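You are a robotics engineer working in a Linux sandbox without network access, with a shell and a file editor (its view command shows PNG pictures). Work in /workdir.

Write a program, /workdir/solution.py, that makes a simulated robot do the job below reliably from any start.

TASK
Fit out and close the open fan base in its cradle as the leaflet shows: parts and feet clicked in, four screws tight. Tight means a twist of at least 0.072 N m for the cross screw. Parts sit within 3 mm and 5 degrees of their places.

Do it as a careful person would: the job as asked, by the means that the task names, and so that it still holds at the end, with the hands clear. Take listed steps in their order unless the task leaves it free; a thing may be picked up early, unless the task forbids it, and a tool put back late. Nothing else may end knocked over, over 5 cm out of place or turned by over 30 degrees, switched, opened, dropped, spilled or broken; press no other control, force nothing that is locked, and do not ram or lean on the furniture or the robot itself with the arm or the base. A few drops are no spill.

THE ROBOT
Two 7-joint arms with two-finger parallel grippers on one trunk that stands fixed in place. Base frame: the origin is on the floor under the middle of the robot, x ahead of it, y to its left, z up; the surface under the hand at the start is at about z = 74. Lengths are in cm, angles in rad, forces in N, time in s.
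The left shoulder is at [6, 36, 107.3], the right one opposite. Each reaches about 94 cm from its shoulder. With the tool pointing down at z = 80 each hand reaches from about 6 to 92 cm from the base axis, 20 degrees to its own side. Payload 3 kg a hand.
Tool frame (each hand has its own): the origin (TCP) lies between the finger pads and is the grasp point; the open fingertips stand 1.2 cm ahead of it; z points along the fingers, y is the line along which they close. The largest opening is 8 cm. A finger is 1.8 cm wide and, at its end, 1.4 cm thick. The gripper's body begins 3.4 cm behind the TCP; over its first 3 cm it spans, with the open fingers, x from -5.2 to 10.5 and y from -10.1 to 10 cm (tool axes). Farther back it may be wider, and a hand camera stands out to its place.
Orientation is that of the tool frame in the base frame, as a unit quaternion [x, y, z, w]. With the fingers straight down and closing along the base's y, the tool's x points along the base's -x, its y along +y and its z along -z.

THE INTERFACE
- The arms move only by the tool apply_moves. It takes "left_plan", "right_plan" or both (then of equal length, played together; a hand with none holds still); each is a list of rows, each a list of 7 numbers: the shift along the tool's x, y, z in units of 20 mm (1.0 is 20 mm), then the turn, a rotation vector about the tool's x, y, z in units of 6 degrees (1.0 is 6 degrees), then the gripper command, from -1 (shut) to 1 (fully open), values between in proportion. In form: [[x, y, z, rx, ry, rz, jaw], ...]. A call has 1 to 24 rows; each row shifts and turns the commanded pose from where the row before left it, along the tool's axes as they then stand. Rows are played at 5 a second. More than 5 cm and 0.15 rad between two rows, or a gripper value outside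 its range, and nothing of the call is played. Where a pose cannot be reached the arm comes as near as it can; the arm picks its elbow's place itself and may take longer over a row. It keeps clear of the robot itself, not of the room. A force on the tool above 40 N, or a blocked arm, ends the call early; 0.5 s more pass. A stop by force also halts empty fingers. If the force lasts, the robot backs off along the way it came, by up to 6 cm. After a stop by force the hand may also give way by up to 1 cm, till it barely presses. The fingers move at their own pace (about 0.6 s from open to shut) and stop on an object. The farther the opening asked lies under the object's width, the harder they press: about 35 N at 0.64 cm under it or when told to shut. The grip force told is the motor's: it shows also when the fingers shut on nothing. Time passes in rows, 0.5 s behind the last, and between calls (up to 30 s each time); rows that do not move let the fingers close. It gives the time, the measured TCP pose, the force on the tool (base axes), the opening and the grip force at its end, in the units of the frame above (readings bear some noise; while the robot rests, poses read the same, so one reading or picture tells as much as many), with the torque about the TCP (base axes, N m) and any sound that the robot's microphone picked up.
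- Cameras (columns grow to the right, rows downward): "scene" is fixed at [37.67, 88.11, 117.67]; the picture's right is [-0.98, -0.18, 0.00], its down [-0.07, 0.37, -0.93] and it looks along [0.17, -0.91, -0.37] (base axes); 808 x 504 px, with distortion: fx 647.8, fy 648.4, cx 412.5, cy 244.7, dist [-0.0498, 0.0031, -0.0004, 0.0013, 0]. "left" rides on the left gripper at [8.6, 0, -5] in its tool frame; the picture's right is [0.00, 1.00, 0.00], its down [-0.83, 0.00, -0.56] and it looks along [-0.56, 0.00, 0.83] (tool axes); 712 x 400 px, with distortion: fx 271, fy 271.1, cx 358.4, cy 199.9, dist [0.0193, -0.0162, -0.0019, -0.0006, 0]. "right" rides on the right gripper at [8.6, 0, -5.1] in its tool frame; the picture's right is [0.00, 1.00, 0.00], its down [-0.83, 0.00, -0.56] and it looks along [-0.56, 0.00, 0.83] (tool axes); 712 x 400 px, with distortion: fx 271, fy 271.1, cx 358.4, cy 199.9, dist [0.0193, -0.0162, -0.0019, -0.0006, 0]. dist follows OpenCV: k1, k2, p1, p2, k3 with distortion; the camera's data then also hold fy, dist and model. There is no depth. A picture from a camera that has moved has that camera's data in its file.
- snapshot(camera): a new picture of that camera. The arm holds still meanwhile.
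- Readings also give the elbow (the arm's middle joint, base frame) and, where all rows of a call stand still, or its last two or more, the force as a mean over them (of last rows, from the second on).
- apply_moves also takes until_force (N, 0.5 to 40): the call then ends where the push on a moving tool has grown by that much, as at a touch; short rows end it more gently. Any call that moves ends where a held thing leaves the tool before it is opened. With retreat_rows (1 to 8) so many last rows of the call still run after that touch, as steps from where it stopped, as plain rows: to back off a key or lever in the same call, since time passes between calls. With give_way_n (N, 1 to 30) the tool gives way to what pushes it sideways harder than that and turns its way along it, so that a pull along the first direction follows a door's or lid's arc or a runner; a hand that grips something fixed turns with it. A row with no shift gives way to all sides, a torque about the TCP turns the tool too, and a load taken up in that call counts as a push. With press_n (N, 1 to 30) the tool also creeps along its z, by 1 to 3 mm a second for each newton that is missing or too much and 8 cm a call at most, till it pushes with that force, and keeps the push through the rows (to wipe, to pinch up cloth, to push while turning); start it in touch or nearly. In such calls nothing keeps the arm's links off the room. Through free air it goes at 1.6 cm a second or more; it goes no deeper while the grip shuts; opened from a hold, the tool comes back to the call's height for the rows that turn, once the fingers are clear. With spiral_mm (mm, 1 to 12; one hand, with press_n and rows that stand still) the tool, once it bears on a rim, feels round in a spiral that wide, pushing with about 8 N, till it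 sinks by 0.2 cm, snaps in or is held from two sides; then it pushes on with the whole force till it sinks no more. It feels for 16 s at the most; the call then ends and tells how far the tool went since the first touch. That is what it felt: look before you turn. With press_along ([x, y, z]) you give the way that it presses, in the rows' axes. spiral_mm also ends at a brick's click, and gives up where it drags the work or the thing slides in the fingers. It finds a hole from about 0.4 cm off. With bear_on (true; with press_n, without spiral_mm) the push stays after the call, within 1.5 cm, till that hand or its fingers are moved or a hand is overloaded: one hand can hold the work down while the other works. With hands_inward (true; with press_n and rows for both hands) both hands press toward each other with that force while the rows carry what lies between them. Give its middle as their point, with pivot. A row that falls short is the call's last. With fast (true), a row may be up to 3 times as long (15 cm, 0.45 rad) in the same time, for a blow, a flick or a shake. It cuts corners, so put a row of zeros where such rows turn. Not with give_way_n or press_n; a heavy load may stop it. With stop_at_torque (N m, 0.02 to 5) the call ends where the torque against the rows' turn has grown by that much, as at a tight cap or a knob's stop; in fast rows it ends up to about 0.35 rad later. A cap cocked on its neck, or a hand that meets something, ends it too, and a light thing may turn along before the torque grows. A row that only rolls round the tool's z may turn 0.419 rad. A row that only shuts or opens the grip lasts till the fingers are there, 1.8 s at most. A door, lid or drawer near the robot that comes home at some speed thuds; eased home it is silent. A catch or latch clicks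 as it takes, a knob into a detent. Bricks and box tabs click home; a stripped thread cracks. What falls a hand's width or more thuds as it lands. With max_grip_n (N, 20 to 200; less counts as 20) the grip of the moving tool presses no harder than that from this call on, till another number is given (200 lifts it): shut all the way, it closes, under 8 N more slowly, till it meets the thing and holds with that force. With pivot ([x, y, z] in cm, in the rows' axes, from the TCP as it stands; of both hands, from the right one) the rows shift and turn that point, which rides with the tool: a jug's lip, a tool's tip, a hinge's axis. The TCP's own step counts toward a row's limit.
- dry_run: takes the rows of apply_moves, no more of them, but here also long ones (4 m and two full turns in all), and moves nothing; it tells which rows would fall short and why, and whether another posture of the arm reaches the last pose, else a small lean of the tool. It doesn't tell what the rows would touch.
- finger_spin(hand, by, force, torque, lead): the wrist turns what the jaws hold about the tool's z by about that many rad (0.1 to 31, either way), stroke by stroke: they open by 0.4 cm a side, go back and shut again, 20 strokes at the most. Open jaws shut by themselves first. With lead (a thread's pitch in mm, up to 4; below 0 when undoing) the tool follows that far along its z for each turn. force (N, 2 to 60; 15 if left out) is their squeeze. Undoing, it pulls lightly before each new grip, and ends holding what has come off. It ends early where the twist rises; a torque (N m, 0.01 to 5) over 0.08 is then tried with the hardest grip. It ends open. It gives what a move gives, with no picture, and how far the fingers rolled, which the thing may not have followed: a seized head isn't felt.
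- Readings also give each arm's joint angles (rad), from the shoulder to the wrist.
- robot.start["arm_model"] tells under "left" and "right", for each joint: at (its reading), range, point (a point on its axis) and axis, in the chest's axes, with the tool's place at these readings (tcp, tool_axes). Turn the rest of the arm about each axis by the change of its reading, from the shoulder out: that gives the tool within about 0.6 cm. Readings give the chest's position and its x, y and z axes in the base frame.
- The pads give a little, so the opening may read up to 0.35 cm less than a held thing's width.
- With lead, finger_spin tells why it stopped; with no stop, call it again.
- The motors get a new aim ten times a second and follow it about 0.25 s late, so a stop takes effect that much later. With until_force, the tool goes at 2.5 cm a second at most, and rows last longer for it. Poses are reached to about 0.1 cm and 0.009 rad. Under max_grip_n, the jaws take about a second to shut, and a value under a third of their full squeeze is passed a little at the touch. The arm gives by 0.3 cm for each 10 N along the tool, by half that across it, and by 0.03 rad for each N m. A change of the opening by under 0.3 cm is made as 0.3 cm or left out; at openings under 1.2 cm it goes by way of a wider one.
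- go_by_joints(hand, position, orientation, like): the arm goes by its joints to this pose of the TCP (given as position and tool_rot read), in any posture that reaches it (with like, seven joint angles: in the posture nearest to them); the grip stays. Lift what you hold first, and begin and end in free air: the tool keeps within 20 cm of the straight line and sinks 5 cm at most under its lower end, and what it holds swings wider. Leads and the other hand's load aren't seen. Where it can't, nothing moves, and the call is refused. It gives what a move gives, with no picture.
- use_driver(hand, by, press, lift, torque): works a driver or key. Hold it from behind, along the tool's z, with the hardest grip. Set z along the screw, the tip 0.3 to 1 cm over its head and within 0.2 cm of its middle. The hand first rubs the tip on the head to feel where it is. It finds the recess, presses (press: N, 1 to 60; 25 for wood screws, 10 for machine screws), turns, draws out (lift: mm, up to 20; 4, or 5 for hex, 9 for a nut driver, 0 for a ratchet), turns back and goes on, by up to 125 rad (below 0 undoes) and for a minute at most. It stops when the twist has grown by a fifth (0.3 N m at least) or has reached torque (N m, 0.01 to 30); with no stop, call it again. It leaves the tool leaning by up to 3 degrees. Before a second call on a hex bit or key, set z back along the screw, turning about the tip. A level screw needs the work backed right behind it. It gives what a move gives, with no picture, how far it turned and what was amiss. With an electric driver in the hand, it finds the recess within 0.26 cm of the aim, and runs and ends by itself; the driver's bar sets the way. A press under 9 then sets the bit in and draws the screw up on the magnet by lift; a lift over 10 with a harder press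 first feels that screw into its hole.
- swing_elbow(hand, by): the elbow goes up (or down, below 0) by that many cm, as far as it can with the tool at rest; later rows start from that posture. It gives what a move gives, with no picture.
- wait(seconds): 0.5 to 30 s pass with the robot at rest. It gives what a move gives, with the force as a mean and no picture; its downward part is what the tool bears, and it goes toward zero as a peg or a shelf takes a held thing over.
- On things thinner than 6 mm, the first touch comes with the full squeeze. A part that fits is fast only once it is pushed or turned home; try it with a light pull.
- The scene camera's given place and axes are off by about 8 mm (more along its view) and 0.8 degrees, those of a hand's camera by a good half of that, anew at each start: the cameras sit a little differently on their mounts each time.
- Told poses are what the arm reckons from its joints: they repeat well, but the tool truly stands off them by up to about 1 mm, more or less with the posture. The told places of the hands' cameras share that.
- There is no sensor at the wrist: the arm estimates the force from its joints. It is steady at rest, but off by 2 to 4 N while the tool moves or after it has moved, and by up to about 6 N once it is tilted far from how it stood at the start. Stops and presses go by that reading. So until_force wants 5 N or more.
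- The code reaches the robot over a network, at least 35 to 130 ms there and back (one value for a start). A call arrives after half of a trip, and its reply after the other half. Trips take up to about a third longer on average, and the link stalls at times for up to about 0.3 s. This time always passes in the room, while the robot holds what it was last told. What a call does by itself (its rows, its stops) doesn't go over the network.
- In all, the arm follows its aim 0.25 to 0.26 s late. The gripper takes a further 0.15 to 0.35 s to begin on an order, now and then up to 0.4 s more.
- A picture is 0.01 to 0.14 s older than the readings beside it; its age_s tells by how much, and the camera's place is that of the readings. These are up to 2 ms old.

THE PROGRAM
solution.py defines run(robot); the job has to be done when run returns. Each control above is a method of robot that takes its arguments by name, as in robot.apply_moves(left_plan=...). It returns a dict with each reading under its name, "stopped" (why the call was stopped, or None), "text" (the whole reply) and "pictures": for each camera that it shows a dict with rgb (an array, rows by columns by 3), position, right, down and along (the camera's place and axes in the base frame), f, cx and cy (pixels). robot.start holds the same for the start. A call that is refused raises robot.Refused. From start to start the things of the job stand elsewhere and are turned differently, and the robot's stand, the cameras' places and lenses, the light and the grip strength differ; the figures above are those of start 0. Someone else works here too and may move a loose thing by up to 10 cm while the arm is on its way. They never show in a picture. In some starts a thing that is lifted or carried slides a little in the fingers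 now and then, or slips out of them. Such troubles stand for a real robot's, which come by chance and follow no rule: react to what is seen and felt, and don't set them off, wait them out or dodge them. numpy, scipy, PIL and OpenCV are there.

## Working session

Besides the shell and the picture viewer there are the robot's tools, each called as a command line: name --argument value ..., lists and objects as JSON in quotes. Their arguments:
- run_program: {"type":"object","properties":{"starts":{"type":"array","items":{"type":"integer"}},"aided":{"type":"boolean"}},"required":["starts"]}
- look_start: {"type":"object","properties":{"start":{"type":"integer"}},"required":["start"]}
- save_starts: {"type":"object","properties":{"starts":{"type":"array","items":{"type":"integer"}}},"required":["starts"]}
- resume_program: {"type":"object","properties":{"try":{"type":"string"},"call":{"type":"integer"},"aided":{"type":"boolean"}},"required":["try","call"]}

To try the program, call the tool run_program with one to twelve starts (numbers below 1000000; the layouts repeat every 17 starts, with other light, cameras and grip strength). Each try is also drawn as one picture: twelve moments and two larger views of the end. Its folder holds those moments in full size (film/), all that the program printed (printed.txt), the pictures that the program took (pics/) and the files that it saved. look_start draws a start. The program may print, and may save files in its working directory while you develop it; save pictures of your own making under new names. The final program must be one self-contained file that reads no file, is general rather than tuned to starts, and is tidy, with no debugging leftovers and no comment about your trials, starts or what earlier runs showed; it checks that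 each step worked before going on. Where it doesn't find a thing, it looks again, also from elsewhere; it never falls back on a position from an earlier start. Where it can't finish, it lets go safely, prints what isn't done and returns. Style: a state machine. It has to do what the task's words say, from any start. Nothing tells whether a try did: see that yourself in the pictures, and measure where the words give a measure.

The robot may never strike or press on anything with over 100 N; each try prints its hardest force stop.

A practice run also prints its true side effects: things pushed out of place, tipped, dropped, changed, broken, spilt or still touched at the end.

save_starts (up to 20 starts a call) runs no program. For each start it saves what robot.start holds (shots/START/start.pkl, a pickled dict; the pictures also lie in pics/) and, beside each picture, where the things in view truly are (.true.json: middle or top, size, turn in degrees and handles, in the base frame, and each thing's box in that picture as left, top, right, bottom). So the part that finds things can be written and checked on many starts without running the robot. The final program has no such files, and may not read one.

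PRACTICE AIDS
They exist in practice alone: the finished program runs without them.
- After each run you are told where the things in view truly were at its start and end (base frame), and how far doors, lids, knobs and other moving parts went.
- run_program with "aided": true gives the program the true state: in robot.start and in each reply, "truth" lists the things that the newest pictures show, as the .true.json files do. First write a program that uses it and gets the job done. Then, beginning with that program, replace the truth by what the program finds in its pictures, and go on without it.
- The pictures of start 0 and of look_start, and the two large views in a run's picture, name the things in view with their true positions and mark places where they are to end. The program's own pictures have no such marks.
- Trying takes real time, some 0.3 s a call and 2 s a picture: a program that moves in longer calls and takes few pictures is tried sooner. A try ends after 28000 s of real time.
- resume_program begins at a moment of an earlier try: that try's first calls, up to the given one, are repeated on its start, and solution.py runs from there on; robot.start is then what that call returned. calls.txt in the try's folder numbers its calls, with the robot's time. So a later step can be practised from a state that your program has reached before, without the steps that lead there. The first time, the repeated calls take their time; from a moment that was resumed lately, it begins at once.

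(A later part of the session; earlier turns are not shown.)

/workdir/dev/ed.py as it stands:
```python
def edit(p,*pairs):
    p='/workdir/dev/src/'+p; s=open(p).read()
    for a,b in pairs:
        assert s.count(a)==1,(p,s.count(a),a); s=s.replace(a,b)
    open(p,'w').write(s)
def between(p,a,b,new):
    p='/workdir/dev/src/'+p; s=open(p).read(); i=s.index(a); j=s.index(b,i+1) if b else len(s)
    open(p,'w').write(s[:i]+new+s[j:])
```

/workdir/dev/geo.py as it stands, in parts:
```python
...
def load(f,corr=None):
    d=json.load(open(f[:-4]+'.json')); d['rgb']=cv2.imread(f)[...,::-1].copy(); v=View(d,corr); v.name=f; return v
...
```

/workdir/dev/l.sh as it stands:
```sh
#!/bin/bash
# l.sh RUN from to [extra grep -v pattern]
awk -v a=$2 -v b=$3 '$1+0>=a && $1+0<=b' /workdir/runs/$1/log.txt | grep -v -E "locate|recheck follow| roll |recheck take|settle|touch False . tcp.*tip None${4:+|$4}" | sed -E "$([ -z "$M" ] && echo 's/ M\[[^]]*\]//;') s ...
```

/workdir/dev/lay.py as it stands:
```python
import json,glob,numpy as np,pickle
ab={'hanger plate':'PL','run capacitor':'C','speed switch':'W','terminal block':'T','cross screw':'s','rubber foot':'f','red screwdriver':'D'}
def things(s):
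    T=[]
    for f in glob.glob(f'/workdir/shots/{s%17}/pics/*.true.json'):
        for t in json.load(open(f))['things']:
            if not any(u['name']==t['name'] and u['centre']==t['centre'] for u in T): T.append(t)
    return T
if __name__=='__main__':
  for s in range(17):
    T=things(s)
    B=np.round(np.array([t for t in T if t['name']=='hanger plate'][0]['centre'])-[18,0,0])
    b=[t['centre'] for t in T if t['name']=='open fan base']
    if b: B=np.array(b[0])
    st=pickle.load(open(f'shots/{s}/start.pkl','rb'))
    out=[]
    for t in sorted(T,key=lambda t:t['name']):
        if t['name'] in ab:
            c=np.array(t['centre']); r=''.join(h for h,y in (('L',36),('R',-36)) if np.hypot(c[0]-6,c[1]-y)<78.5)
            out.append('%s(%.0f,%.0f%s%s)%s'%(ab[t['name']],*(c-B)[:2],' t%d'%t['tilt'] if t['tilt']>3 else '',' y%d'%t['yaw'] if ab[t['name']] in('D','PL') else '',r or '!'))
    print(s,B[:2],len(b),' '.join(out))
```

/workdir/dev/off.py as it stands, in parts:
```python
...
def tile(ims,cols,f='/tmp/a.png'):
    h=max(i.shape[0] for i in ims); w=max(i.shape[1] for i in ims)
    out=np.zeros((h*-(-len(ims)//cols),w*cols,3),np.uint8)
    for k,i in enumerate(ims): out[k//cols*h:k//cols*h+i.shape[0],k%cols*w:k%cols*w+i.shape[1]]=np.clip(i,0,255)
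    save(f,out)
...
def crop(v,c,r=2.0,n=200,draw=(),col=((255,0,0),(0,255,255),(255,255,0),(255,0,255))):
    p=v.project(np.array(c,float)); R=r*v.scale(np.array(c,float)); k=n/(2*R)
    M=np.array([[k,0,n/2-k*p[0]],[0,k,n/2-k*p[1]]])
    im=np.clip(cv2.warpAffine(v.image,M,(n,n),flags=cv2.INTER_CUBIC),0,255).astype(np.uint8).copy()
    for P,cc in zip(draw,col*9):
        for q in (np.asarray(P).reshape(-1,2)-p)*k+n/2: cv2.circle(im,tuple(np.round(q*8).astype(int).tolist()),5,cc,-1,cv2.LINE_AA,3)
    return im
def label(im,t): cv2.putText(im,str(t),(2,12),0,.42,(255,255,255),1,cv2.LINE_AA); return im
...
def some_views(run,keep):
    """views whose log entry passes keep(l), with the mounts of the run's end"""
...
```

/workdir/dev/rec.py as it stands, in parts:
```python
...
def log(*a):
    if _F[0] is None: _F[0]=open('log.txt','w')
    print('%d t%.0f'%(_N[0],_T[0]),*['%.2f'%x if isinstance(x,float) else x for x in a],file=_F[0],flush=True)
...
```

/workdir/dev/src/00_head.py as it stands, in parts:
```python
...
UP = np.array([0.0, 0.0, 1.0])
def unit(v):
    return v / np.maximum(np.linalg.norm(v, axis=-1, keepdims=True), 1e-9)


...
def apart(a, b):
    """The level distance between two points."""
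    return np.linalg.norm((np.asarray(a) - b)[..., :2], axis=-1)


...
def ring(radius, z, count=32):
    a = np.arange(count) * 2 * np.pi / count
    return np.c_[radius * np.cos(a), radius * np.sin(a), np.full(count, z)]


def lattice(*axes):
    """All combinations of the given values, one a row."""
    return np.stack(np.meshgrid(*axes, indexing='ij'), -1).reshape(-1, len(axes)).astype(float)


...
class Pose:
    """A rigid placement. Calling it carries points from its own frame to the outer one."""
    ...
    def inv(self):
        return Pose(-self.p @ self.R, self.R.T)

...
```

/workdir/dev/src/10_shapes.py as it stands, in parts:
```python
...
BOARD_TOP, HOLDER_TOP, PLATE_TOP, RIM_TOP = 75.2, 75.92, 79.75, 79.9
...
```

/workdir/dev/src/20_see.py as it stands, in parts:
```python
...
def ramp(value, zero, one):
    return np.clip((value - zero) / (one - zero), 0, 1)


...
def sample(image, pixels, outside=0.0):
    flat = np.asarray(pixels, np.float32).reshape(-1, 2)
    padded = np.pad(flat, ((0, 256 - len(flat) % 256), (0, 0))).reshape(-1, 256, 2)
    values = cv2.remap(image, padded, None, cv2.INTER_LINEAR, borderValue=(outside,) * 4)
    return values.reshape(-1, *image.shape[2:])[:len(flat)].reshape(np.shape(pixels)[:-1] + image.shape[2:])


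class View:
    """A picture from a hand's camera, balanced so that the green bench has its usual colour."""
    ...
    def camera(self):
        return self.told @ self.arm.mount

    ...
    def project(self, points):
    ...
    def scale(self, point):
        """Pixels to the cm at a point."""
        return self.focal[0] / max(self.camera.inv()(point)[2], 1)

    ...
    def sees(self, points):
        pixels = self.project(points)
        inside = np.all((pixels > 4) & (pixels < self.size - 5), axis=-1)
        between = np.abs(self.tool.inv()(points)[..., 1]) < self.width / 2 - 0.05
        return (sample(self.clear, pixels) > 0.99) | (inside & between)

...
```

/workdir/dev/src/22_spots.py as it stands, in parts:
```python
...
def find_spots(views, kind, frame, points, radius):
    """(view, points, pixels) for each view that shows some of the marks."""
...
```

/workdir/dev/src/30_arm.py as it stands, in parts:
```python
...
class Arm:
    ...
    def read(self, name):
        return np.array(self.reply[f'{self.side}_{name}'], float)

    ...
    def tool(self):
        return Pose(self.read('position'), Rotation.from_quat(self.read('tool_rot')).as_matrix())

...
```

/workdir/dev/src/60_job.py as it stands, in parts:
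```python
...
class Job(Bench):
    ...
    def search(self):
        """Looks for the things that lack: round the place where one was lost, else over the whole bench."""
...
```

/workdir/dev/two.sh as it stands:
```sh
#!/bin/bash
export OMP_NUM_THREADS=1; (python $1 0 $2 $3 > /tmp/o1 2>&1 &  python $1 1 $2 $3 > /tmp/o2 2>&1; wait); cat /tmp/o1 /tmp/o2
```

```bash
cd /workdir/dev; ./l.sh 033_start55 286 384 "grep -v settle" | cut -c1-200
```

```text
286 STATE set_screw cpu 42
292 inspect screw True [53.47 -18.34 76.03] r[2.4 0. 0.] tilt 0
292 plan fill_hole l cost 2.6 lean 0 spin 30 pick [53.47 -18.34 77.4] [32. -0. 0.] open 2.0 hold [0. 0. 1.38] -> [56.6 11. 79.1] [30. 0. 0.] tilt 0
299 took screw 0.79 [0.06 0. 1.3] z[0. 0.]
301 touch True l tcp [55.68 8.73 81.93] tip [55.64 8.7 79.83] F[0.7 -0.5 0.1] w0.79
303 load 0.43 [0.06 0. 1.38] z[0. 0.] -> [0.03 0.04 1.38] z[-0. -1.3] 
305 base [305] 1 [59.17 1.06] 1.1
305 spot 305 eye None
310 touch True l tcp [56.49 11.14 81.72] tip [56.48 11.14 79.54] F[0.1 -0.9 -0.8] w0.79
310 offer [56.46 11.13 79.75] sunk 0.21
313 touch True l tcp [55.54 8.8 81.91] tip [55.5 8.78 79.73] F[-0.8 -0.1 -0.1] w0.79
315 load 0.50 [0.03 0.04 1.36] z[-0. -1.3] -> [0.04 0.06 1.36] z[0. -2.1] 
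317 base [317] 0 [59.17 1.06] 1.1
317 spot 317 eye None
322 touch True l tcp [56.51 11.07 81.92] tip [56.47 11.06 79.76] F[-0.5 0.1 -0.3] w0.79
322 offer [56.46 11.13 79.75] sunk -0.01
325 touch True l tcp [55.54 8.9 81.93] tip [55.5 8.89 79.77] F[0.3 -0.1 -0.8] w0.79
327 load 0.48 [0.04 0.06 1.38] z[0. -2.1] -> [0.02 0.07 1.38] z[0. -2.6] 
329 base [329] 0 [59.17 1.06] 1.1
329 spot 329 eye None
334 touch True l tcp [56.65 11.16 81.91] tip [56.62 11.15 79.73] F[-0.4 -0.2 -0.4] w0.79
334 offer [56.46 11.13 79.75] sunk 0.02
337 touch True l tcp [55.52 8.87 81.91] tip [55.49 8.87 79.73] F[-1. -0.1 -0.7] w0.79
339 load 0.49 [0.02 0.07 1.36] z[0. -2.6] -> [0.04 0.06 1.36] z[0. -3.] 
341 base [341] 0 [59.17 1.06] 1.1
341 spot 341 eye None
346 touch True l tcp [56.44 11.11 81.93] tip [56.4 11.06 79.77] F[0.1 0.3 -0.4] w0.79
346 offer [56.46 11.13 79.75] sunk -0.02
349 touch True l tcp [55.55 8.76 81.91] tip [55.52 8.74 79.75] F[-0.7 0.3 -0.5] w0.79
351 load 0.49 [0.04 0.06 1.36] z[0. -3.] -> [0.04 0.06 1.36] z[0. -3.1] 
353 base [353] 1 [59.21 1.03] 0.9
353 spot 353 eye None
358 touch True l tcp [56.62 11.31 81.93] tip [56.59 11.28 79.77] F[-0.1 0.5 -1.] w0.79
358 offer [56.54 11.11 79.75] sunk -0.02
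361 touch True l tcp [55.63 8.78 81.95] tip [55.6 8.74 79.79] F[0. 1.4 -1.1] w0.79
363 load 0.48 [0.04 0.06 1.4] z[0. -3.1] -> [-0. 0.07 1.4] z[-0. -3.] 
365 base [365] 1 [59.22 1.04] 0.9
365 spot 365 eye None
370 touch True l tcp [56.52 11.04 81.91] tip [56.53 11.04 79.71] F[0.3 0.1 -0.6] w0.79
370 offer [56.57 11.12 79.75] sunk 0.04
373 touch True l tcp [55.62 8.81 81.92] tip [55.63 8.8 79.72] F[0.9 0.5 -0.4] w0.79
375 load 0.49 [-0. 0.07 1.37] z[-0. -3.] -> [0.03 0.06 1.37] z[0. -3.2] 
377 base [377] 1 [59.22 1.05] 0.9
377 spot 377 eye None
382 touch True l tcp [56.47 11.24 81.22] tip [56.45 11.22 79.05] F[-0.5 1. 1.1] w0.79
382 offer [56.57 11.13 79.75] sunk 0.70
384 STATE run_down cpu 49
```

```bash
cd /workdir/dev; cat p.py | head -30; python p.py 033_start55 2 1.0 305 317; cp /tmp/a.png /tmp/b.png; python p.py 033_start55 3 3.0 303:290,130,430,270 305:290,130,430,270 317:290,130,430,270; ./l.sh 033_start55 173 286 "grep -v settle" | grep -E "base|recheck|spot|offer" | cut -c1-200; sed -n 1,181p src/20_see.py
```

```text
# p.py RUN cols scale n...   (call numbers of snapshots) -> /tmp/a.png
import sys,glob,os,pickle,cv2,numpy as np
d=glob.glob('/workdir/runs/'+sys.argv[1])[0]; cols=int(sys.argv[2]); k=float(sys.argv[3])
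L=pickle.load(open(d+'/views.pkl','rb'))
fs=[f for f in sorted(glob.glob(d+'/pics/*.png'),key=lambda f:int(os.path.basename(f).split('_')[0])) if not os.path.basename(f).startswith('000') and 'scene' not in f]
F={l['n']:f for l,f in zip(L,fs)}; ims=[]
for a in sys.argv[4:]:
    n,_,b=a.partition(':'); n=str(min(F,key=lambda k:abs(k-int(n)))); im=cv2.imread(F[int(n)])
    if b=='c': b='256,130,456,330'
    if b: x0,y0,x1,y1=map(int,b.split(',')); im=im[y0:y1,x0:x1]
    im=cv2.resize(im,None,fx=k,fy=k,interpolation=cv2.INTER_CUBIC if k>1 else cv2.INTER_AREA); cv2.putText(im,n,(3,14),0,.5,(0,255,255),1,cv2.LINE_AA); ims.append(im)
h=max(i.shape[0] for i in ims); w=max(i.shape[1] for i in ims); out=np.zeros((h*-(-len(ims)//cols),w*cols,3),np.uint8)
for j,i in enumerate(ims): out[j//cols*h:j//cols*h+i.shape[0],j%cols*w:j%cols*w+i.shape[1]]=i
cv2.imwrite('/tmp/a.png',out)
183 base [181, 183] 4 [59.08 0.88] 0.3
199 offer [59.08 0.88 79.9] sunk 0.27
205 recheck fit_plate [203, 205] plate 0.88 d [0.01 -0.04 0.02] [59.13 0.88 79.74] r[0.5 -0.1 -0.2]
226 base [226] 2 [59.23 0.86] 0.6
226 spot 226 eye None
231 offer [61.33 -8.52 79.75] sunk 0.71
235 base [235] 2 [59.26 0.92] 0.7
235 recheck find_head [235] screw head 0.55 d [-0.09 0.01 -0.] [61.28 -8.45 79.9] r[0.7 -0. 0.]

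# ---------------------------------------------------------------------------------- seeing

CAMERA = Pose((8.62, 0, -5.05), rot('YZ', -34.22, 90))       # in its hand's frame; axes: right, down, along


def ramp(value, zero, one):
    return np.clip((value - zero) / (one - zero), 0, 1)


def blurred(image, sigma):
    return cv2.GaussianBlur(image, (0, 0), sigma)


def hues(image):
    """Two measures of colour that do not depend on brightness: green over red, green over blue."""
    logs = np.log(image + 4)
    return logs[..., 1] - logs[..., 0], logs[..., 1] - logs[..., 2]


def sample(image, pixels, outside=0.0):
    flat = np.asarray(pixels, np.float32).reshape(-1, 2)
    padded = np.pad(flat, ((0, 256 - len(flat) % 256), (0, 0))).reshape(-1, 256, 2)
    values = cv2.remap(image, padded, None, cv2.INTER_LINEAR, borderValue=(outside,) * 4)
    return values.reshape(-1, *image.shape[2:])[:len(flat)].reshape(np.shape(pixels)[:-1] + image.shape[2:])


class View:
    """A picture from a hand's camera, balanced so that the green bench has its usual colour."""
    BENCH = np.array([75, 90, 70], np.float32)

    def __init__(self, picture, arm):
        self.arm, self.width = arm, arm.width
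        axes = np.column_stack([picture['right'], picture['down'], picture['along']])
        self.told = Pose(picture['position'] - arm.skew, Rotation.from_matrix(axes).as_matrix())
        self.tool = self.told @ CAMERA.inv()
        self.focal = np.array([picture['f'], picture.get('fy', picture['f'])])
        self.centre = np.array([picture['cx'], picture['cy']])
        self.dist = np.array(picture.get('dist', np.zeros(5)), float)
        raw = np.asarray(picture['rgb'], np.float32)
        small = cv2.resize(raw, None, fx=0.125, fy=0.125, interpolation=cv2.INTER_AREA)
        over_red, over_blue = hues(small)
        bench = small[(over_red > 0.1) & (over_blue > 0.08)]
        if len(bench) > 300:
            arm.gain = self.BENCH / np.median(bench, axis=0)
        self.image = raw * arm.gain
        self.size = np.array(raw.shape[1::-1])
        self.ground = None
        self.cache = {}

    @property
    def camera(self):
        return self.told @ self.arm.mount

    def in_frame(self, frame):
        """The same picture, placed in another frame."""
        twin = copy.copy(self)
        twin.told, twin.tool, twin.ground = frame.inv() @ self.told, frame.inv() @ self.tool, None
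        return twin

    def project(self, points):
        c = self.camera.inv()(points)
        depth = np.maximum(c[..., 2], 0.01)
        x, y = c[..., 0] / depth, c[..., 1] / depth
        k1, k2, p1, p2, k3 = self.dist
        r2 = np.minimum(x * x + y * y, 2.8)
        bulge = 1 + r2 * (k1 + r2 * (k2 + r2 * k3)) + np.clip(2 * p1 * y + 2 * p2 * x, -0.05, 0.05)
        return np.stack([x * bulge + p2 * r2, y * bulge + p1 * r2], -1) * self.focal + self.centre

    def scale(self, point):
        """Pixels to the cm at a point."""
        return self.focal[0] / max(self.camera.inv()(point)[2], 1)

    def cached(self, key, make):
        if key not in self.cache:
            self.cache[key] = make()
        return self.cache[key]

    def tint(self, name):
        """For each pixel, from 0 to 1, how well it has the named colour."""
        def make():
            image = blurred(self.image, 1.2)
            (u, v), light = hues(image), image.mean(-1)
            return {'green': lambda: ramp(u, 0.05, 0.12) * ramp(v, 0.08, 0.16),
                    'brown': lambda: ramp(u, -0.1, -0.2) * ramp(v, 0.12, 0.2) * ramp(v, 0.65, 0.5),
                    'red': lambda: ramp(u, -0.35, -0.55) * ramp(v, 0.35, 0.2),
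                    'yellow': lambda: ramp(v, 0.5, 0.8) * ramp(u, 0.12, 0.02) * ramp(u, -0.5, -0.35),
                    'grey': lambda: ramp(u + v, 0.3, 0.18) * ramp(u, -0.2, -0.1) * ramp(np.abs(v - 0.05), 0.25, 0.17),
                    'black': lambda: self.tint('grey') * ramp(light, 100, 70),
                    'glossy': lambda: (self.tint('grey') + self.tint('black')) / 2,
                    'pale': lambda: ramp(u, 0.11, 0.04) * ramp(u, -0.18, -0.1) * ramp(v, 0.38, 0.28) * ramp(light, 55, 80),
                    'glint': lambda: ramp(blurred(self.tint('grey'), 3), 0.02, 0.3) * 1.5 * (
                        blurred(np.linalg.norm(self.grain(0), axis=-1), 3.5) - np.linalg.norm(self.grain(3.5), axis=-1)),
                    }[name]().astype(np.float32)
        return self.cached(name, make)

    @property
    def slopes(self):
        """The slopes of the colours along the rows and the columns; hue counts more than brightness."""
        def make():
            logs = np.sqrt(blurred(self.image, 0.8) + 10)
            logs = logs + 2 * blurred(logs - logs.mean(-1, keepdims=True), 0.6)
            return [cv2.Sobel(logs, cv2.CV_32F, *order, scale=1 / 8) for order in ((1, 0), (0, 1))]
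        return self.cached('slopes', make)

    @property
    def noise(self):
        """The squared slope from which on an edge is believed."""
        return self.cached('noise', lambda: 0.004 + 3 * float(np.median(sum(dot(s, s) for s in self.slopes)[::3, ::3])))

    def grain(self, blur):
        """For each pixel the direction of its edge, as a vector of twice that angle, long if it is clear."""
        def make():
            if blur:
                return blurred(self.grain(0), blur)
            x, y = self.slopes
            xx, yy = dot(x, x), dot(y, y)
            return np.dstack([xx - yy, 2 * dot(x, y)]) / (xx + yy + self.noise)[..., None]
        return self.cached(('grain', blur), make)

    def cover(self, solids, grow):
        """A mask that is 0 where convex solids stand in the picture, widened by some pixels."""
        mask = np.ones(self.size[::-1], np.float32)
        for points in solids:
            pixels = np.clip(self.project(points), -5000, 5000)
            cv2.fillConvexPoly(mask, cv2.convexHull(np.round(pixels).astype(np.int32)), 0)
        return cv2.erode(mask, np.ones((2 * grow + 1,) * 2, np.uint8), borderValue=0)

    @property
    def clear(self):
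        """A mask of the pixels that the hand's own fingers leave free."""
        def make():
            pad = lattice([-0.9, 0.9], [0, 1.5], [-0.7, 1.2])
            stem = np.vstack([lattice([-0.9, 0.9], [0.9, 1.6], [-0.6]), lattice([-1.1, 1.1], [1.7, 2.9], [-3.4])])
            return self.cover([self.tool((part + [0, self.width / 2, 0]) * [1, side, 1])
                               for part in (pad, stem) for side in (1, -1)], 4)
        return self.cached('clear', make)

    def sees(self, points):
        pixels = self.project(points)
        inside = np.all((pixels > 4) & (pixels < self.size - 5), axis=-1)
        between = np.abs(self.tool.inv()(points)[..., 1]) < self.width / 2 - 0.05
        return (sample(self.clear, pixels) > 0.99) | (inside & between)

    def shows(self, points):
        """Like sees, but what stands on the bench hides points too."""
        if self.ground is None:
            return self.sees(points)
        sight = points[..., None, :] + unit(self.camera.p - points)[..., None, :] * span(0.8, 9, 0.6)[:, None]
        return self.sees(points) & (self.ground.gap(sight).min(-1) > 0)


def match_colours(views, patches, poses):
    """The (x, y, yaw) at which patches (points, colour) show their colours best, and how well."""
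    R = Rotation.from_euler('Z', poses[:, 2:], degrees=True).as_matrix()
    score = np.zeros(len(poses))
    for points, colour in patches:
        placed = points @ R.transpose(0, 2, 1) + (poses * [1, 1, 0])[:, None]
        hits, seen = 0, 0.2 * len(points)
        for view in views:
            pixels = view.project(placed)
            clear = sample(view.clear, pixels)
            hits, seen = hits + dot(sample(view.tint(colour), pixels), clear), seen + clear.sum(1)
        score += hits / seen / len(patches)
    return poses[score.argmax()], score.max()


def search_colours(views, patches, centre, ranges):
    """match_colours from coarse to fine, within ranges of (x, y, yaw) round a centre."""
    for steps in ((1.5, 1.5, 10), (0.6, 0.6, 3), (0.2, 0.2, 1)):
        poses = centre + lattice(*(span(-r, r, s) for r, s in zip(ranges, steps)))
        (centre, score), ranges = match_colours(views, patches, poses), 1.2 * np.array(steps)
    return Pose.level(*centre), score


def find_cradle(views):
    patches = [(along_edge(RIM, 2.5, -0.6), 'pale'),
               (np.vstack([along_edge(BOARD, 2.5, -0.6), along_edge(HOLDER, 2.5, -0.6)]), 'brown'),
               (np.vstack([along_edge(BOARD, 2.5, 1.0), along_edge(HOLDER, 2.5, 1.0)]), 'green')]
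    return search_colours(views, patches, np.array([60.0, 0, 0]), (18, 27, 30))
```

View /tmp/b.png

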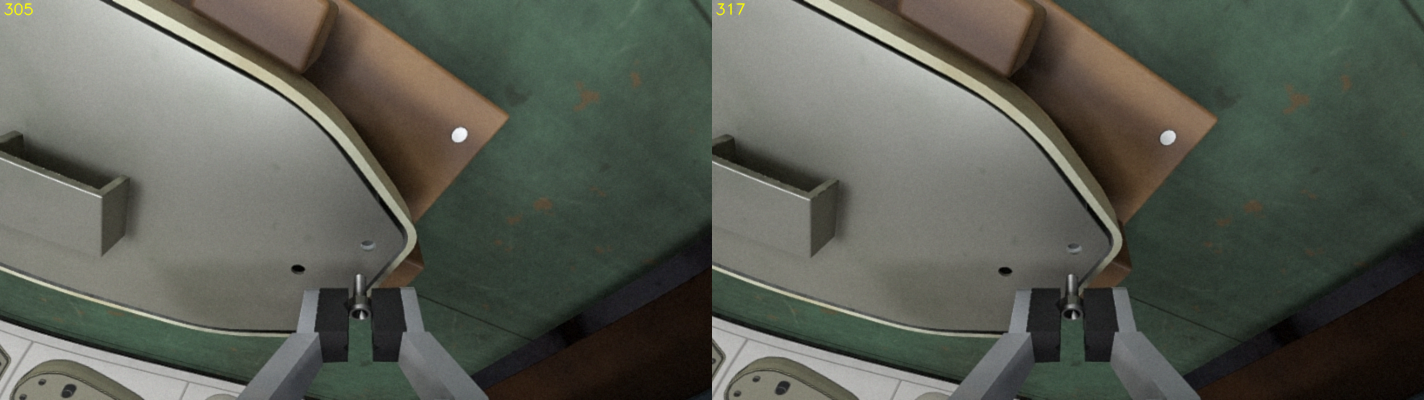

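```bash
cd /workdir/dev; python p.py 033_start55 4 4.0 305:325,220,405,300 317:325,220,405,300 353:325,220,405,300 377:325,220,405,300 226:325,220,405,300 365:325,220,405,300 305:265,230,345,310 317:265,230,345,310; cat off.py; grep -c "eye None" ../runs/03[0-3]*/log.txt | sed 's/.*runs.//;s/.log.txt//' | tr '\n' ' '
```

```text
import glob,pickle,numpy as np,types,json,cv2,time,sys,os
for f in sorted(glob.glob('/workdir/dev/src/*.py')): exec(compile(open(f).read(),f,'exec'))
from lay import things
np.set_printoptions(precision=2,suppress=True,linewidth=200)
def save(f,img): cv2.imwrite(f,np.ascontiguousarray(np.clip(img,0,255).astype(np.uint8)[...,::-1]))
def tile(ims,cols,f='/tmp/a.png'):
    h=max(i.shape[0] for i in ims); w=max(i.shape[1] for i in ims)
    out=np.zeros((h*-(-len(ims)//cols),w*cols,3),np.uint8)
    for k,i in enumerate(ims): out[k//cols*h:k//cols*h+i.shape[0],k%cols*w:k%cols*w+i.shape[1]]=np.clip(i,0,255)
    save(f,out)
def start_views(s):
    rb=types.SimpleNamespace(start=pickle.load(open(f'/workdir/shots/{s}/start.pkl','rb')))
    A={h:Arm(rb,h) for h in('left','right')}
    return A,[View(rb.start['pictures'][h],A[h]) for h in A]
def load_pic(f):
    d=json.load(open(f[:-4]+'.json')); d['rgb']=cv2.imread(f)[...,::-1]; return d
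def load_run(d):
    """-> arms, views (each with .tag, .file)"""
    d=d if d.startswith('/') else glob.glob(f'/workdir/runs/{d}')[0]
    s=int(d.split('start')[-1])
    A,_=start_views(s%17)
    L=pickle.load(open(d+'/views.pkl','rb'))
    fs=[f for f in sorted(glob.glob(d+'/pics/*.png'),key=lambda f:int(os.path.basename(f).split('_')[0])) if not os.path.basename(f).startswith('000') and 'scene' not in f]
    V=[]
    for l,f in zip(L,fs):
        a=A[l['side']]; a.reply=l['reply']; a.skew=l.get('skew',a.skew); v=View(load_pic(f),a); v.tag=l['tag']; v.file=f; v.log=l
        assert np.linalg.norm(v.told.p-l['told'])<.2,(f,v.told.p,l['told'])
        a.mount=Pose().moved(l['mount'][:3],l['mount'][3:]); V.append(v)
    return A,V
DATA={int(d.split('start')[-1]):d for d in glob.glob('/workdir/runs/02[01]_start*')}
def load_cal(s):
    A,V=load_run(DATA[s]); cal=pickle.load(open('/workdir/dev/cal.pkl','rb'))
    for h,a in A.items(): a.mount=Pose().moved(cal[s,h][0][:3],cal[s,h][0][3:]); a.cradle=Pose(*cal[s,h][1:3]); a.base=Pose(*cal[s,h][3:5])
    return A,V
def crop(v,c,r=2.0,n=200,draw=(),col=((255,0,0),(0,255,255),(255,255,0),(255,0,255))):
    p=v.project(np.array(c,float)); R=r*v.scale(np.array(c,float)); k=n/(2*R)
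    M=np.array([[k,0,n/2-k*p[0]],[0,k,n/2-k*p[1]]])
    im=np.clip(cv2.warpAffine(v.image,M,(n,n),flags=cv2.INTER_CUBIC),0,255).astype(np.uint8).copy()
    for P,cc in zip(draw,col*9):
        for q in (np.asarray(P).reshape(-1,2)-p)*k+n/2: cv2.circle(im,tuple(np.round(q*8).astype(int).tolist()),5,cc,-1,cv2.LINE_AA,3)
    return im
def label(im,t): cv2.putText(im,str(t),(2,12),0,.42,(255,255,255),1,cv2.LINE_AA); return im
def views_of(d):
    A,V=load_run(d); return A,{v.log['n']:v for v in V}
SH={s.name:s for s in STOCK}
def load_state(run,n):
    s=int(run.split('start')[-1]); rb=types.SimpleNamespace(start=pickle.load(open(f'/workdir/shots/{s%17}/start.pkl','rb')))
    rb.Refused=KeyError; J=Job(rb); memo={}
    class U(pickle.Unpickler):
        def persistent_load(s,i):
            if i[0]=='t':
                t=memo.setdefault(i[1],Thing.__new__(Thing)); t.__dict__.update(i[2]); return t
            return SH[i[1]] if i[0]=='s' else J.arms[i[1]=='right'] if i[0]=='a' else Pose(i[1],np.array(i[2])) if i[0]=='p' else (Pick if i[0]=='k' else Move)(*i[1])
    d,A=U(open(f'/workdir/runs/{run}/state{n}.pkl','rb')).load(); J.__dict__.update(d)
    for a,x in zip(J.arms,A): a.__dict__.update(x)
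    return J
def some_views(run,keep):
    """views whose log entry passes keep(l), with the mounts of the run's end"""
    d=f'/workdir/runs/{run}'; A,_=start_views(int(run.split('start')[-1])%17); L=pickle.load(open(d+'/views.pkl','rb'))
    fs=[f for f in sorted(glob.glob(d+'/pics/*.png'),key=lambda f:int(os.path.basename(f).split('_')[0])) if not os.path.basename(f).startswith('000') and 'scene' not in f]
    V={}
    for l in L: A[l['side']].mount=Pose().moved(l['mount'][:3],l['mount'][3:])
    for i,(l,f) in enumerate(zip(L,fs)):
        if keep(l) or i<2:
            a=A[l['side']]; a.reply=l['reply']; a.skew=l.get('skew',a.skew); v=View(load_pic(f),a); v.log=l; v.n=l['n']
            if keep(l): V[l['n']]=v
    return V
def load_of(v): n,p,R=v.log['load']; return Thing(SH[n],Pose(p,R))
def drawn(v,things,k=1):
    im=np.clip(v.image,0,255).astype(np.uint8).copy()
    for t,c in zip(things,((255,255,0),(0,255,255),(255,0,255))):
        for q in v.project(t.shape.outline(v,t.pose)[0]): cv2.circle(im,tuple(np.round(q*8).astype(int).tolist()),7,c,-1,cv2.LINE_AA,3)
    return im
def state_before(run,n): return load_state(run,max(k for k in (int(os.path.basename(f)[5:-4]) for f in glob.glob(f'/workdir/runs/{run}/state*.pkl')) if k<=n))
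030_start17:0 030_start22:0 030_start24:0 030_start27:0 030_start29:2 030_start30:0 030_start31:0 030_start33:0 031_start34:3 031_start38:2 031_start39:0 031_start43:0 031_start45:3 031_start50:0 032_start52:0 032_start54:11 032_start60:2 032_start62:1 032_start66:4 032_start67:0 033_start51:1 033_start53:2 033_start55:8 033_start56:0 033_start58:0 033_start71:2 
```

View /tmp/a.png

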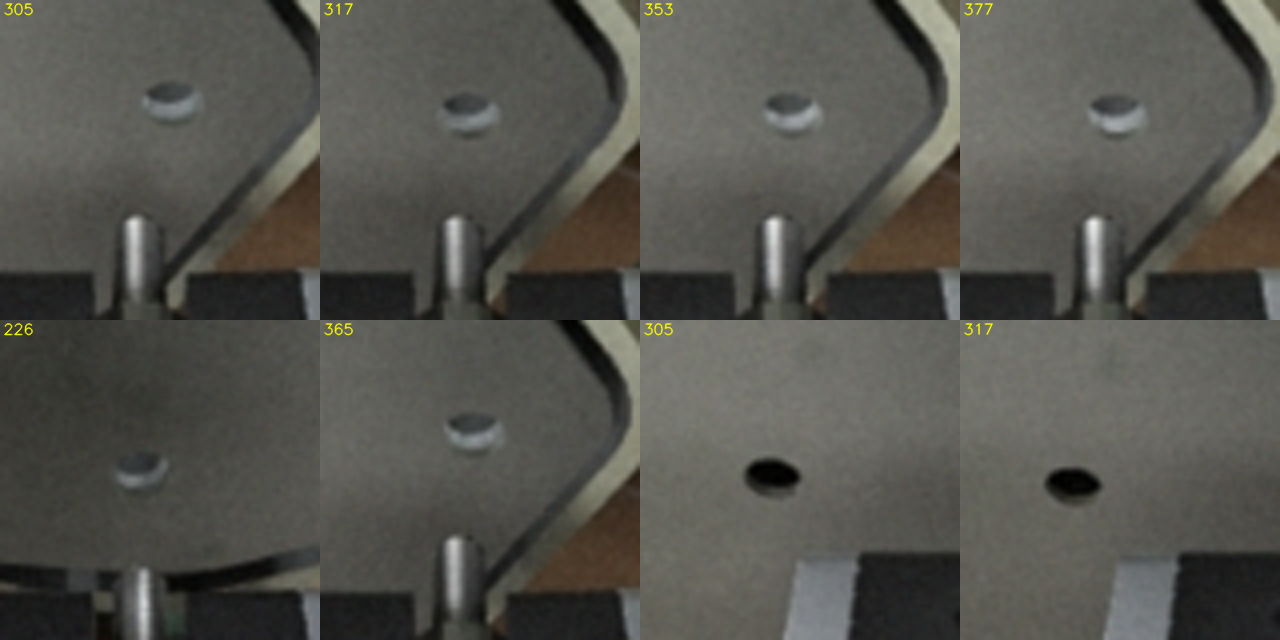

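```bash
cd /workdir/dev; cat > t46.py <<'E'
# collect rectified patches of the target hole in stick_in views
import sys,re; sys.path.insert(0,'/workdir/dev')
from off import *
RUNS=sorted(os.path.basename(d) for d in glob.glob('/workdir/runs/03[1-3]*'))[int(sys.argv[1])::2]
out=[]
for run in RUNS:
    T=open(f'/workdir/runs/{run}/log.txt').read().splitlines(); C={}; n=None; name=None
    for l in T:
        m=re.search(r'took (\w+)',l)
        if m: name=m[1]; k=0
        m=re.search(r'spot (\d+) eye (.*)',l)
        if m: n=int(m[1]); seen=m[2]!='None'
        m=re.search(r'offer \[(.*)\] sunk (\S+)',l)
        if m and n: C[n]=dict(run=run,n=n,name=name,k=k,seen=seen,mouth=np.array(m[1].split(),float),sunk=float(m[2])); n=None; k+=1
    V=some_views(run,lambda l:l['n'] in C)
    for n,c in C.items():
        v=V[n]; v.cache={}; v.image=v.image.astype(np.float16)
        a=v.arm; v.arm=types.SimpleNamespace(mount=(a.mount.p,a.mount.R))
        d={k:((x.p,x.R) if isinstance(x,Pose) else x) for k,x in v.__dict__.items()}
        out.append((c,d))
pickle.dump(out,open('/tmp/eyes%s.pkl'%sys.argv[1],'wb')); print(len(out))
E
ulimit -v 3000000; timeout 400 ./two.sh t46.py
cat > t47.py <<'E'
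import sys,re; sys.path.insert(0,'/workdir/dev')
from off import *
def cases():
  for i in (0,1):
    for c,d in pickle.load(open('/tmp/eyes%d.pkl'%i,'rb')):
        v=View.__new__(View); v.__dict__.update(d); v.told=Pose(*d['told']); v.tool=Pose(*d['tool']); v.arm=types.SimpleNamespace(mount=Pose(*d['arm'].mount)); v.image=np.float32(v.image); v.cache={}
        yield c,v
if __name__=='__main__':
  cell=.04; half=.48; n=12; m=24; steps=np.arange(-m,m+1)*cell; P=[]
  for c,v in cases():
    patch=sample(v.image,v.project(c['mouth']+lattice(steps,steps,[0]))).mean(1).reshape(len(steps),-1)
    ray=v.camera.p-c['mouth']; P.append((c,patch,ray[:2]/ray[2],max(.08,1.5/v.scale(c['mouth']))))
  pickle.dump(P,open('/tmp/eyep.pkl','wb'))
  g=np.dstack(np.mgrid[-n:n+1,-n:n+1])*cell
  for name in('screw','foot'):
   for size in(.24,.26,.28,.3):
    row=[]
    for depth in(.08,.1,.12,.15,.18):
        s=[]
        for c,patch,lean,blur in P:
            if c['name']!=name: continue
            blur*=1.5
            top,low=(np.clip((size-np.linalg.norm(g-d*lean,axis=-1))/blur+.5,0,1) for d in(0,depth))
            s.append(max(cv2.matchTemplate(patch,np.float32(top*(k*(1-low)-low)),cv2.TM_CCOEFF_NORMED).max() for k in(-1,-.5,0,.5,1.2,3)))
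        row.append('%.3f/%.2f'%(np.mean(s),np.min(s)))
    print(name,size,row)
E
timeout 400 python t47.py
```

```text
88
96
screw 0.24 ['0.774/0.51', '0.781/0.51', '0.787/0.51', '0.793/0.52', '0.797/0.51']
screw 0.26 ['0.763/0.46', '0.772/0.47', '0.779/0.47', '0.789/0.49', '0.798/0.47']
screw 0.28 ['0.753/0.43', '0.760/0.44', '0.766/0.42', '0.776/0.43', '0.787/0.44']
screw 0.3 ['0.736/0.40', '0.742/0.39', '0.747/0.39', '0.755/0.39', '0.764/0.40']
foot 0.24 ['0.904/0.50', '0.903/0.50', '0.903/0.50', '0.903/0.50', '0.903/0.50']
foot 0.26 ['0.913/0.53', '0.912/0.53', '0.910/0.53', '0.906/0.53', '0.900/0.53']
foot 0.28 ['0.920/0.55', '0.923/0.55', '0.922/0.55', '0.920/0.55', '0.908/0.55']
foot 0.3 ['0.912/0.56', '0.917/0.56', '0.922/0.56', '0.926/0.56', '0.920/0.56']
```

```bash
cd /workdir/dev; cat > t48.py <<'E'
from t47 import *
ims=[]
for c,v in cases():
    if c['name']=='screw' and c['k']==0: ims.append(label(crop(v,c['mouth'],.6,128,[v.project(c['mouth']+ring(.3,0,8))]),'%s %d%s'%(c['run'][-2:],100*c['sunk'],'' if c['seen'] else '?')))
print(len(ims)); tile(ims[:60],10)
E
timeout 400 python t48.py
```

```text
73
```

View /tmp/a.png

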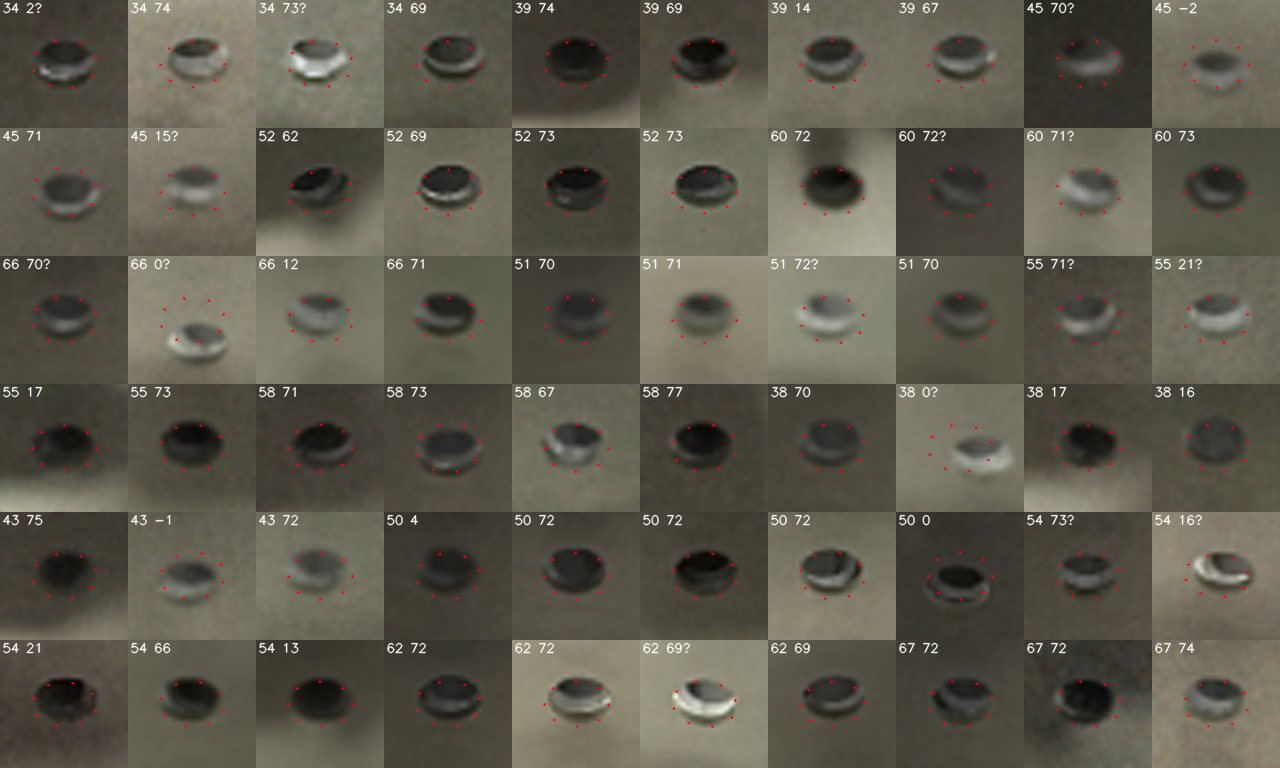

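```bash
cd /workdir/dev; cat > t49.py <<'E'
import pickle,numpy as np,cv2,itertools
P=pickle.load(open('/tmp/eyep.pkl','rb')); cell=.04; n=12
g=np.dstack(np.mgrid[-n:n+1,-n:n+1])*cell
def match(patch,lean,blur,rings):
    T=np.cumprod([np.clip((r-np.linalg.norm(g-d*lean,axis=-1))/blur+.5,0,1).ravel() for r,d in rings],axis=0)
    Q=np.linalg.qr((T-T.mean(1,keepdims=True)).T)[0].T
    return np.linalg.norm([cv2.matchTemplate(patch,np.float32(q).reshape(2*n+1,-1),cv2.TM_CCOEFF_NORMED) for q in Q],axis=0)
res=[]
for size,wall,bore,depth,k in itertools.product((.27,.29,.31),(.05,.08,.11),(.2,.22,.25),(.14,.18,.22),(1,1.5,2)):
    s=[match(p,l,b*k,[(size,0),(size,wall),(bore,depth)]).max() for c,p,l,b in P if c['name']=='screw' and c['k']<2]
    res.append((round(np.mean(s),3),round(np.min(s),2),size,wall,bore,depth,k))
for r in sorted(res)[::-1][:12]: print(r)
E
timeout 500 python t49.py
```

```text
(np.float32(0.87), np.float32(0.66), 0.29, 0.11, 0.25, 0.22, 1.5)
(np.float32(0.869), np.float32(0.67), 0.29, 0.11, 0.22, 0.22, 1.5)
(np.float32(0.868), np.float32(0.66), 0.27, 0.11, 0.25, 0.18, 2)
(np.float32(0.868), np.float32(0.65), 0.27, 0.11, 0.25, 0.22, 2)
(np.float32(0.868), np.float32(0.64), 0.27, 0.08, 0.25, 0.22, 1.5)
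(np.float32(0.867), np.float32(0.67), 0.29, 0.11, 0.22, 0.18, 1.5)
(np.float32(0.867), np.float32(0.66), 0.29, 0.11, 0.25, 0.22, 2)
(np.float32(0.867), np.float32(0.64), 0.29, 0.08, 0.25, 0.22, 1.5)
(np.float32(0.867), np.float32(0.63), 0.27, 0.08, 0.25, 0.22, 2)
(np.float32(0.867), np.float32(0.62), 0.27, 0.08, 0.25, 0.18, 2)
(np.float32(0.866), np.float32(0.65), 0.29, 0.08, 0.22, 0.18, 1.5)
(np.float32(0.866), np.float32(0.64), 0.27, 0.11, 0.25, 0.22, 1.5)
```

```bash
cd /workdir/dev; cp src/22_spots.py /tmp/22_old.py; python - <<'E'
import sys; sys.path.insert(0,'/workdir/dev')
from ed import *
between('22_spots.py',"# Round marks:","def find_spots(",'''# Round marks: the colour channel that shows them best, the patch's half size, whether they are light,
# dark or either, and the radius and depth of each of the circles that show one within the other.
SPOTS = {'boss': (0, 0.4, -1, [(0.22, 0)]), 'dot': (2, 0.6, 1, [(0.35, 0)]), 'hole': (0, 0.48, -1, [(0.22, 0.12)]),
         'eye': (1, 0.48, 0, [(0.29, 0), (0.29, 0.1), (0.23, 0.21)])}


def find_spot(view, kind, frame, point, radius):
    """Where a round mark is that lies flat in a frame near a point, or None."""
    channel, half, light, circles = SPOTS[kind]
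    cell, top = 0.04, circles[0][1]
    n, m = round(half / cell), round((half + radius) / cell)
    steps = np.arange(-m, m + 1) * cell
    patch = sample(view.image, view.project(frame(point + lattice(steps, steps, [-top]))))[:, channel]
    ray, blur = frame.inv()(view.camera.p) - point, max(0.1, 1.8 / view.scale(frame(point)))
    grid = lattice(*[steps[m - n:m + n + 1]] * 2, [0])
    zones = np.cumprod([ramp(apart(grid, (depth - top) * ray / ray[2]) - size, blur / 2, -blur / 2)
                        for size, depth in circles], axis=0).T
    templates = zones * light if light else np.linalg.qr(np.c_[grid + UP, zones])[0][:, 3:]
    matches = [cv2.matchTemplate(patch.reshape(len(steps), -1), np.float32(template).reshape(2 * n + 1, -1),
                                 cv2.TM_CCOEFF_NORMED) for template in templates.T]
    match = matches[0] if light else np.linalg.norm(matches, axis=0)
    i, j = np.unravel_index(match.argmax(), match.shape)
    if match[i, j] < (0.75 if light else 0.62) or min(i, j) == 0 or max(i, j) == len(match) - 1:
        return None
    fine = [(a - c) / (2 * (a - 2 * b + c) - 1e-9) for a, b, c in (match[i - 1:i + 2, j], match[i, j - 1:j + 2])]
    found = point + np.r_[steps[[i + n, j + n]] + cell * np.array(fine), 0]
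    return frame(found) if view.sees(frame(found + ring(half, 0, 6))).all() else None


''')
E
sed -n 25,40p src/22_spots.py
cat > t48.py <<'E'
from t47 import *
ims=[]; D=[]; fp=[]; miss=[]
for c,v in cases():
    s=find_spot(v,'eye',Pose(),c['mouth'],.45); s2=find_spot(v,'eye',Pose(),c['mouth'],.9)
    if s is None or s2 is None or apart(s,s2)>.02: miss.append((c['run'],c['n'],c['name'],s is None,s2 is None))
    B=Pose(*v.log['base'])
    for q in B(lattice([-3,0,3],[-8,-3.5,4,6],[PLATE_TOP])):
        if v.sees(q[None])[0]: r=find_spot(v,'eye',Pose(),q,.45); fp.append(r is not None)
    if s is not None:
        fw=unit(v.tool.R[:,0]*[1,1,0]); D.append((c['name']=='screw',c['k'],c['sunk'],(c['mouth']-s)@fw,(c['mouth']-s)@np.cross(UP,fw)))
    if c['name']=='screw' and c['k']==0: ims.append(label(crop(v,c['mouth'],.6,128,[v.project(s+ring(.32,0,8))] if s is not None else []),'%s %d%s'%(c['run'][-2:],100*c['sunk'],'' if c['seen'] else '?')))
tile(ims[:60],10); print(miss,'false',sum(fp),len(fp)); D=np.array(D)
for sc,thr in((1,.33),(0,.12)):
    d=D[(D[:,0]==sc)&(D[:,1]<2)]; ok=d[:,2]>thr
    print('ok',ok.sum(),d[ok,3:].mean(0),d[ok,3:].std(0),np.percentile(d[ok,3],[0,10,90,100])); print('bad',d[~ok,2:].round(2).tolist())
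E
timeout 400 python t48.py
```

```text
    if match[i, j] < (0.75 if light else 0.62) or min(i, j) == 0 or max(i, j) == len(match) - 1:
        return None
    fine = [(a - c) / (2 * (a - 2 * b + c) - 1e-9) for a, b, c in (match[i - 1:i + 2, j], match[i, j - 1:j + 2])]
    found = point + np.r_[steps[[i + n, j + n]] + cell * np.array(fine), 0]
    return frame(found) if view.sees(frame(found + ring(half, 0, 6))).all() else None


def find_spots(views, kind, frame, points, radius):
    """(view, points, pixels) for each view that shows some of the marks."""
    sightings = []
    for view in views:
        pairs = [(p, find_spot(view, kind, frame, p, radius)) for p in points[view.sees(frame(points))]]
        pairs = [(p, view.project(found)) for p, found in pairs if found is not None]
        if pairs:
            sightings.append((view, *map(np.array, zip(*pairs))))
    return sightings
[('033_start53', 803, 'foot', True, True)] false 11 1409
ok 64 [-0.04  0.  ] [0.05 0.03] [-0.11 -0.08 -0.01  0.15]
bad [[0.02, 0.0, -0.01], [0.01, -0.01, 0.02], [0.14, -0.05, -0.01], [-0.02, 0.1, -0.01], [0.15, -0.06, 0.02], [-0.0, 0.33, 0.08], [0.12, -0.08, 0.01], [0.12, -0.09, 0.02], [0.21, -0.07, 0.0], [-0.01, 0.02, -0.06], [0.17, -0.08, -0.01], [-0.0, 0.1, 0.18], [0.23, -0.05, -0.01], [0.17, -0.07, 0.0], [0.04, -0.02, -0.0], [0.16, -0.09, 0.0], [-0.01, 0.09, 0.0], [-0.02, 0.14, 0.0], [0.04, -0.07, -0.0], [-0.11, -0.08, 0.01], [-0.0, 0.14, -0.0], [0.16, -0.05, 0.08], [0.16, -0.04, 0.07], [0.21, -0.05, 0.01], [0.13, -0.06, 0.0], [0.13, -0.09, 0.01], [0.18, -0.06, -0.0], [-0.0, -0.06, -0.02]]
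ok 39 [-0.04  0.  ] [0.03 0.  ] [-0.16 -0.06 -0.02 -0.02]
bad [[-0.0, -0.04, -0.0], [-0.02, -0.04, 0.0], [0.12, -0.02, 0.0], [0.07, -0.06, -0.0], [0.02, -0.15, 0.0], [0.04, -0.15, 0.0], [0.08, -0.05, -0.0], [0.01, -0.11, -0.0], [0.01, -0.05, 0.0], [0.07, -0.04, -0.0], [-0.03, -0.02, 0.0], [0.05, -0.17, 0.0], [0.08, -0.05, -0.01], [0.01, -0.16, 0.0]]
```

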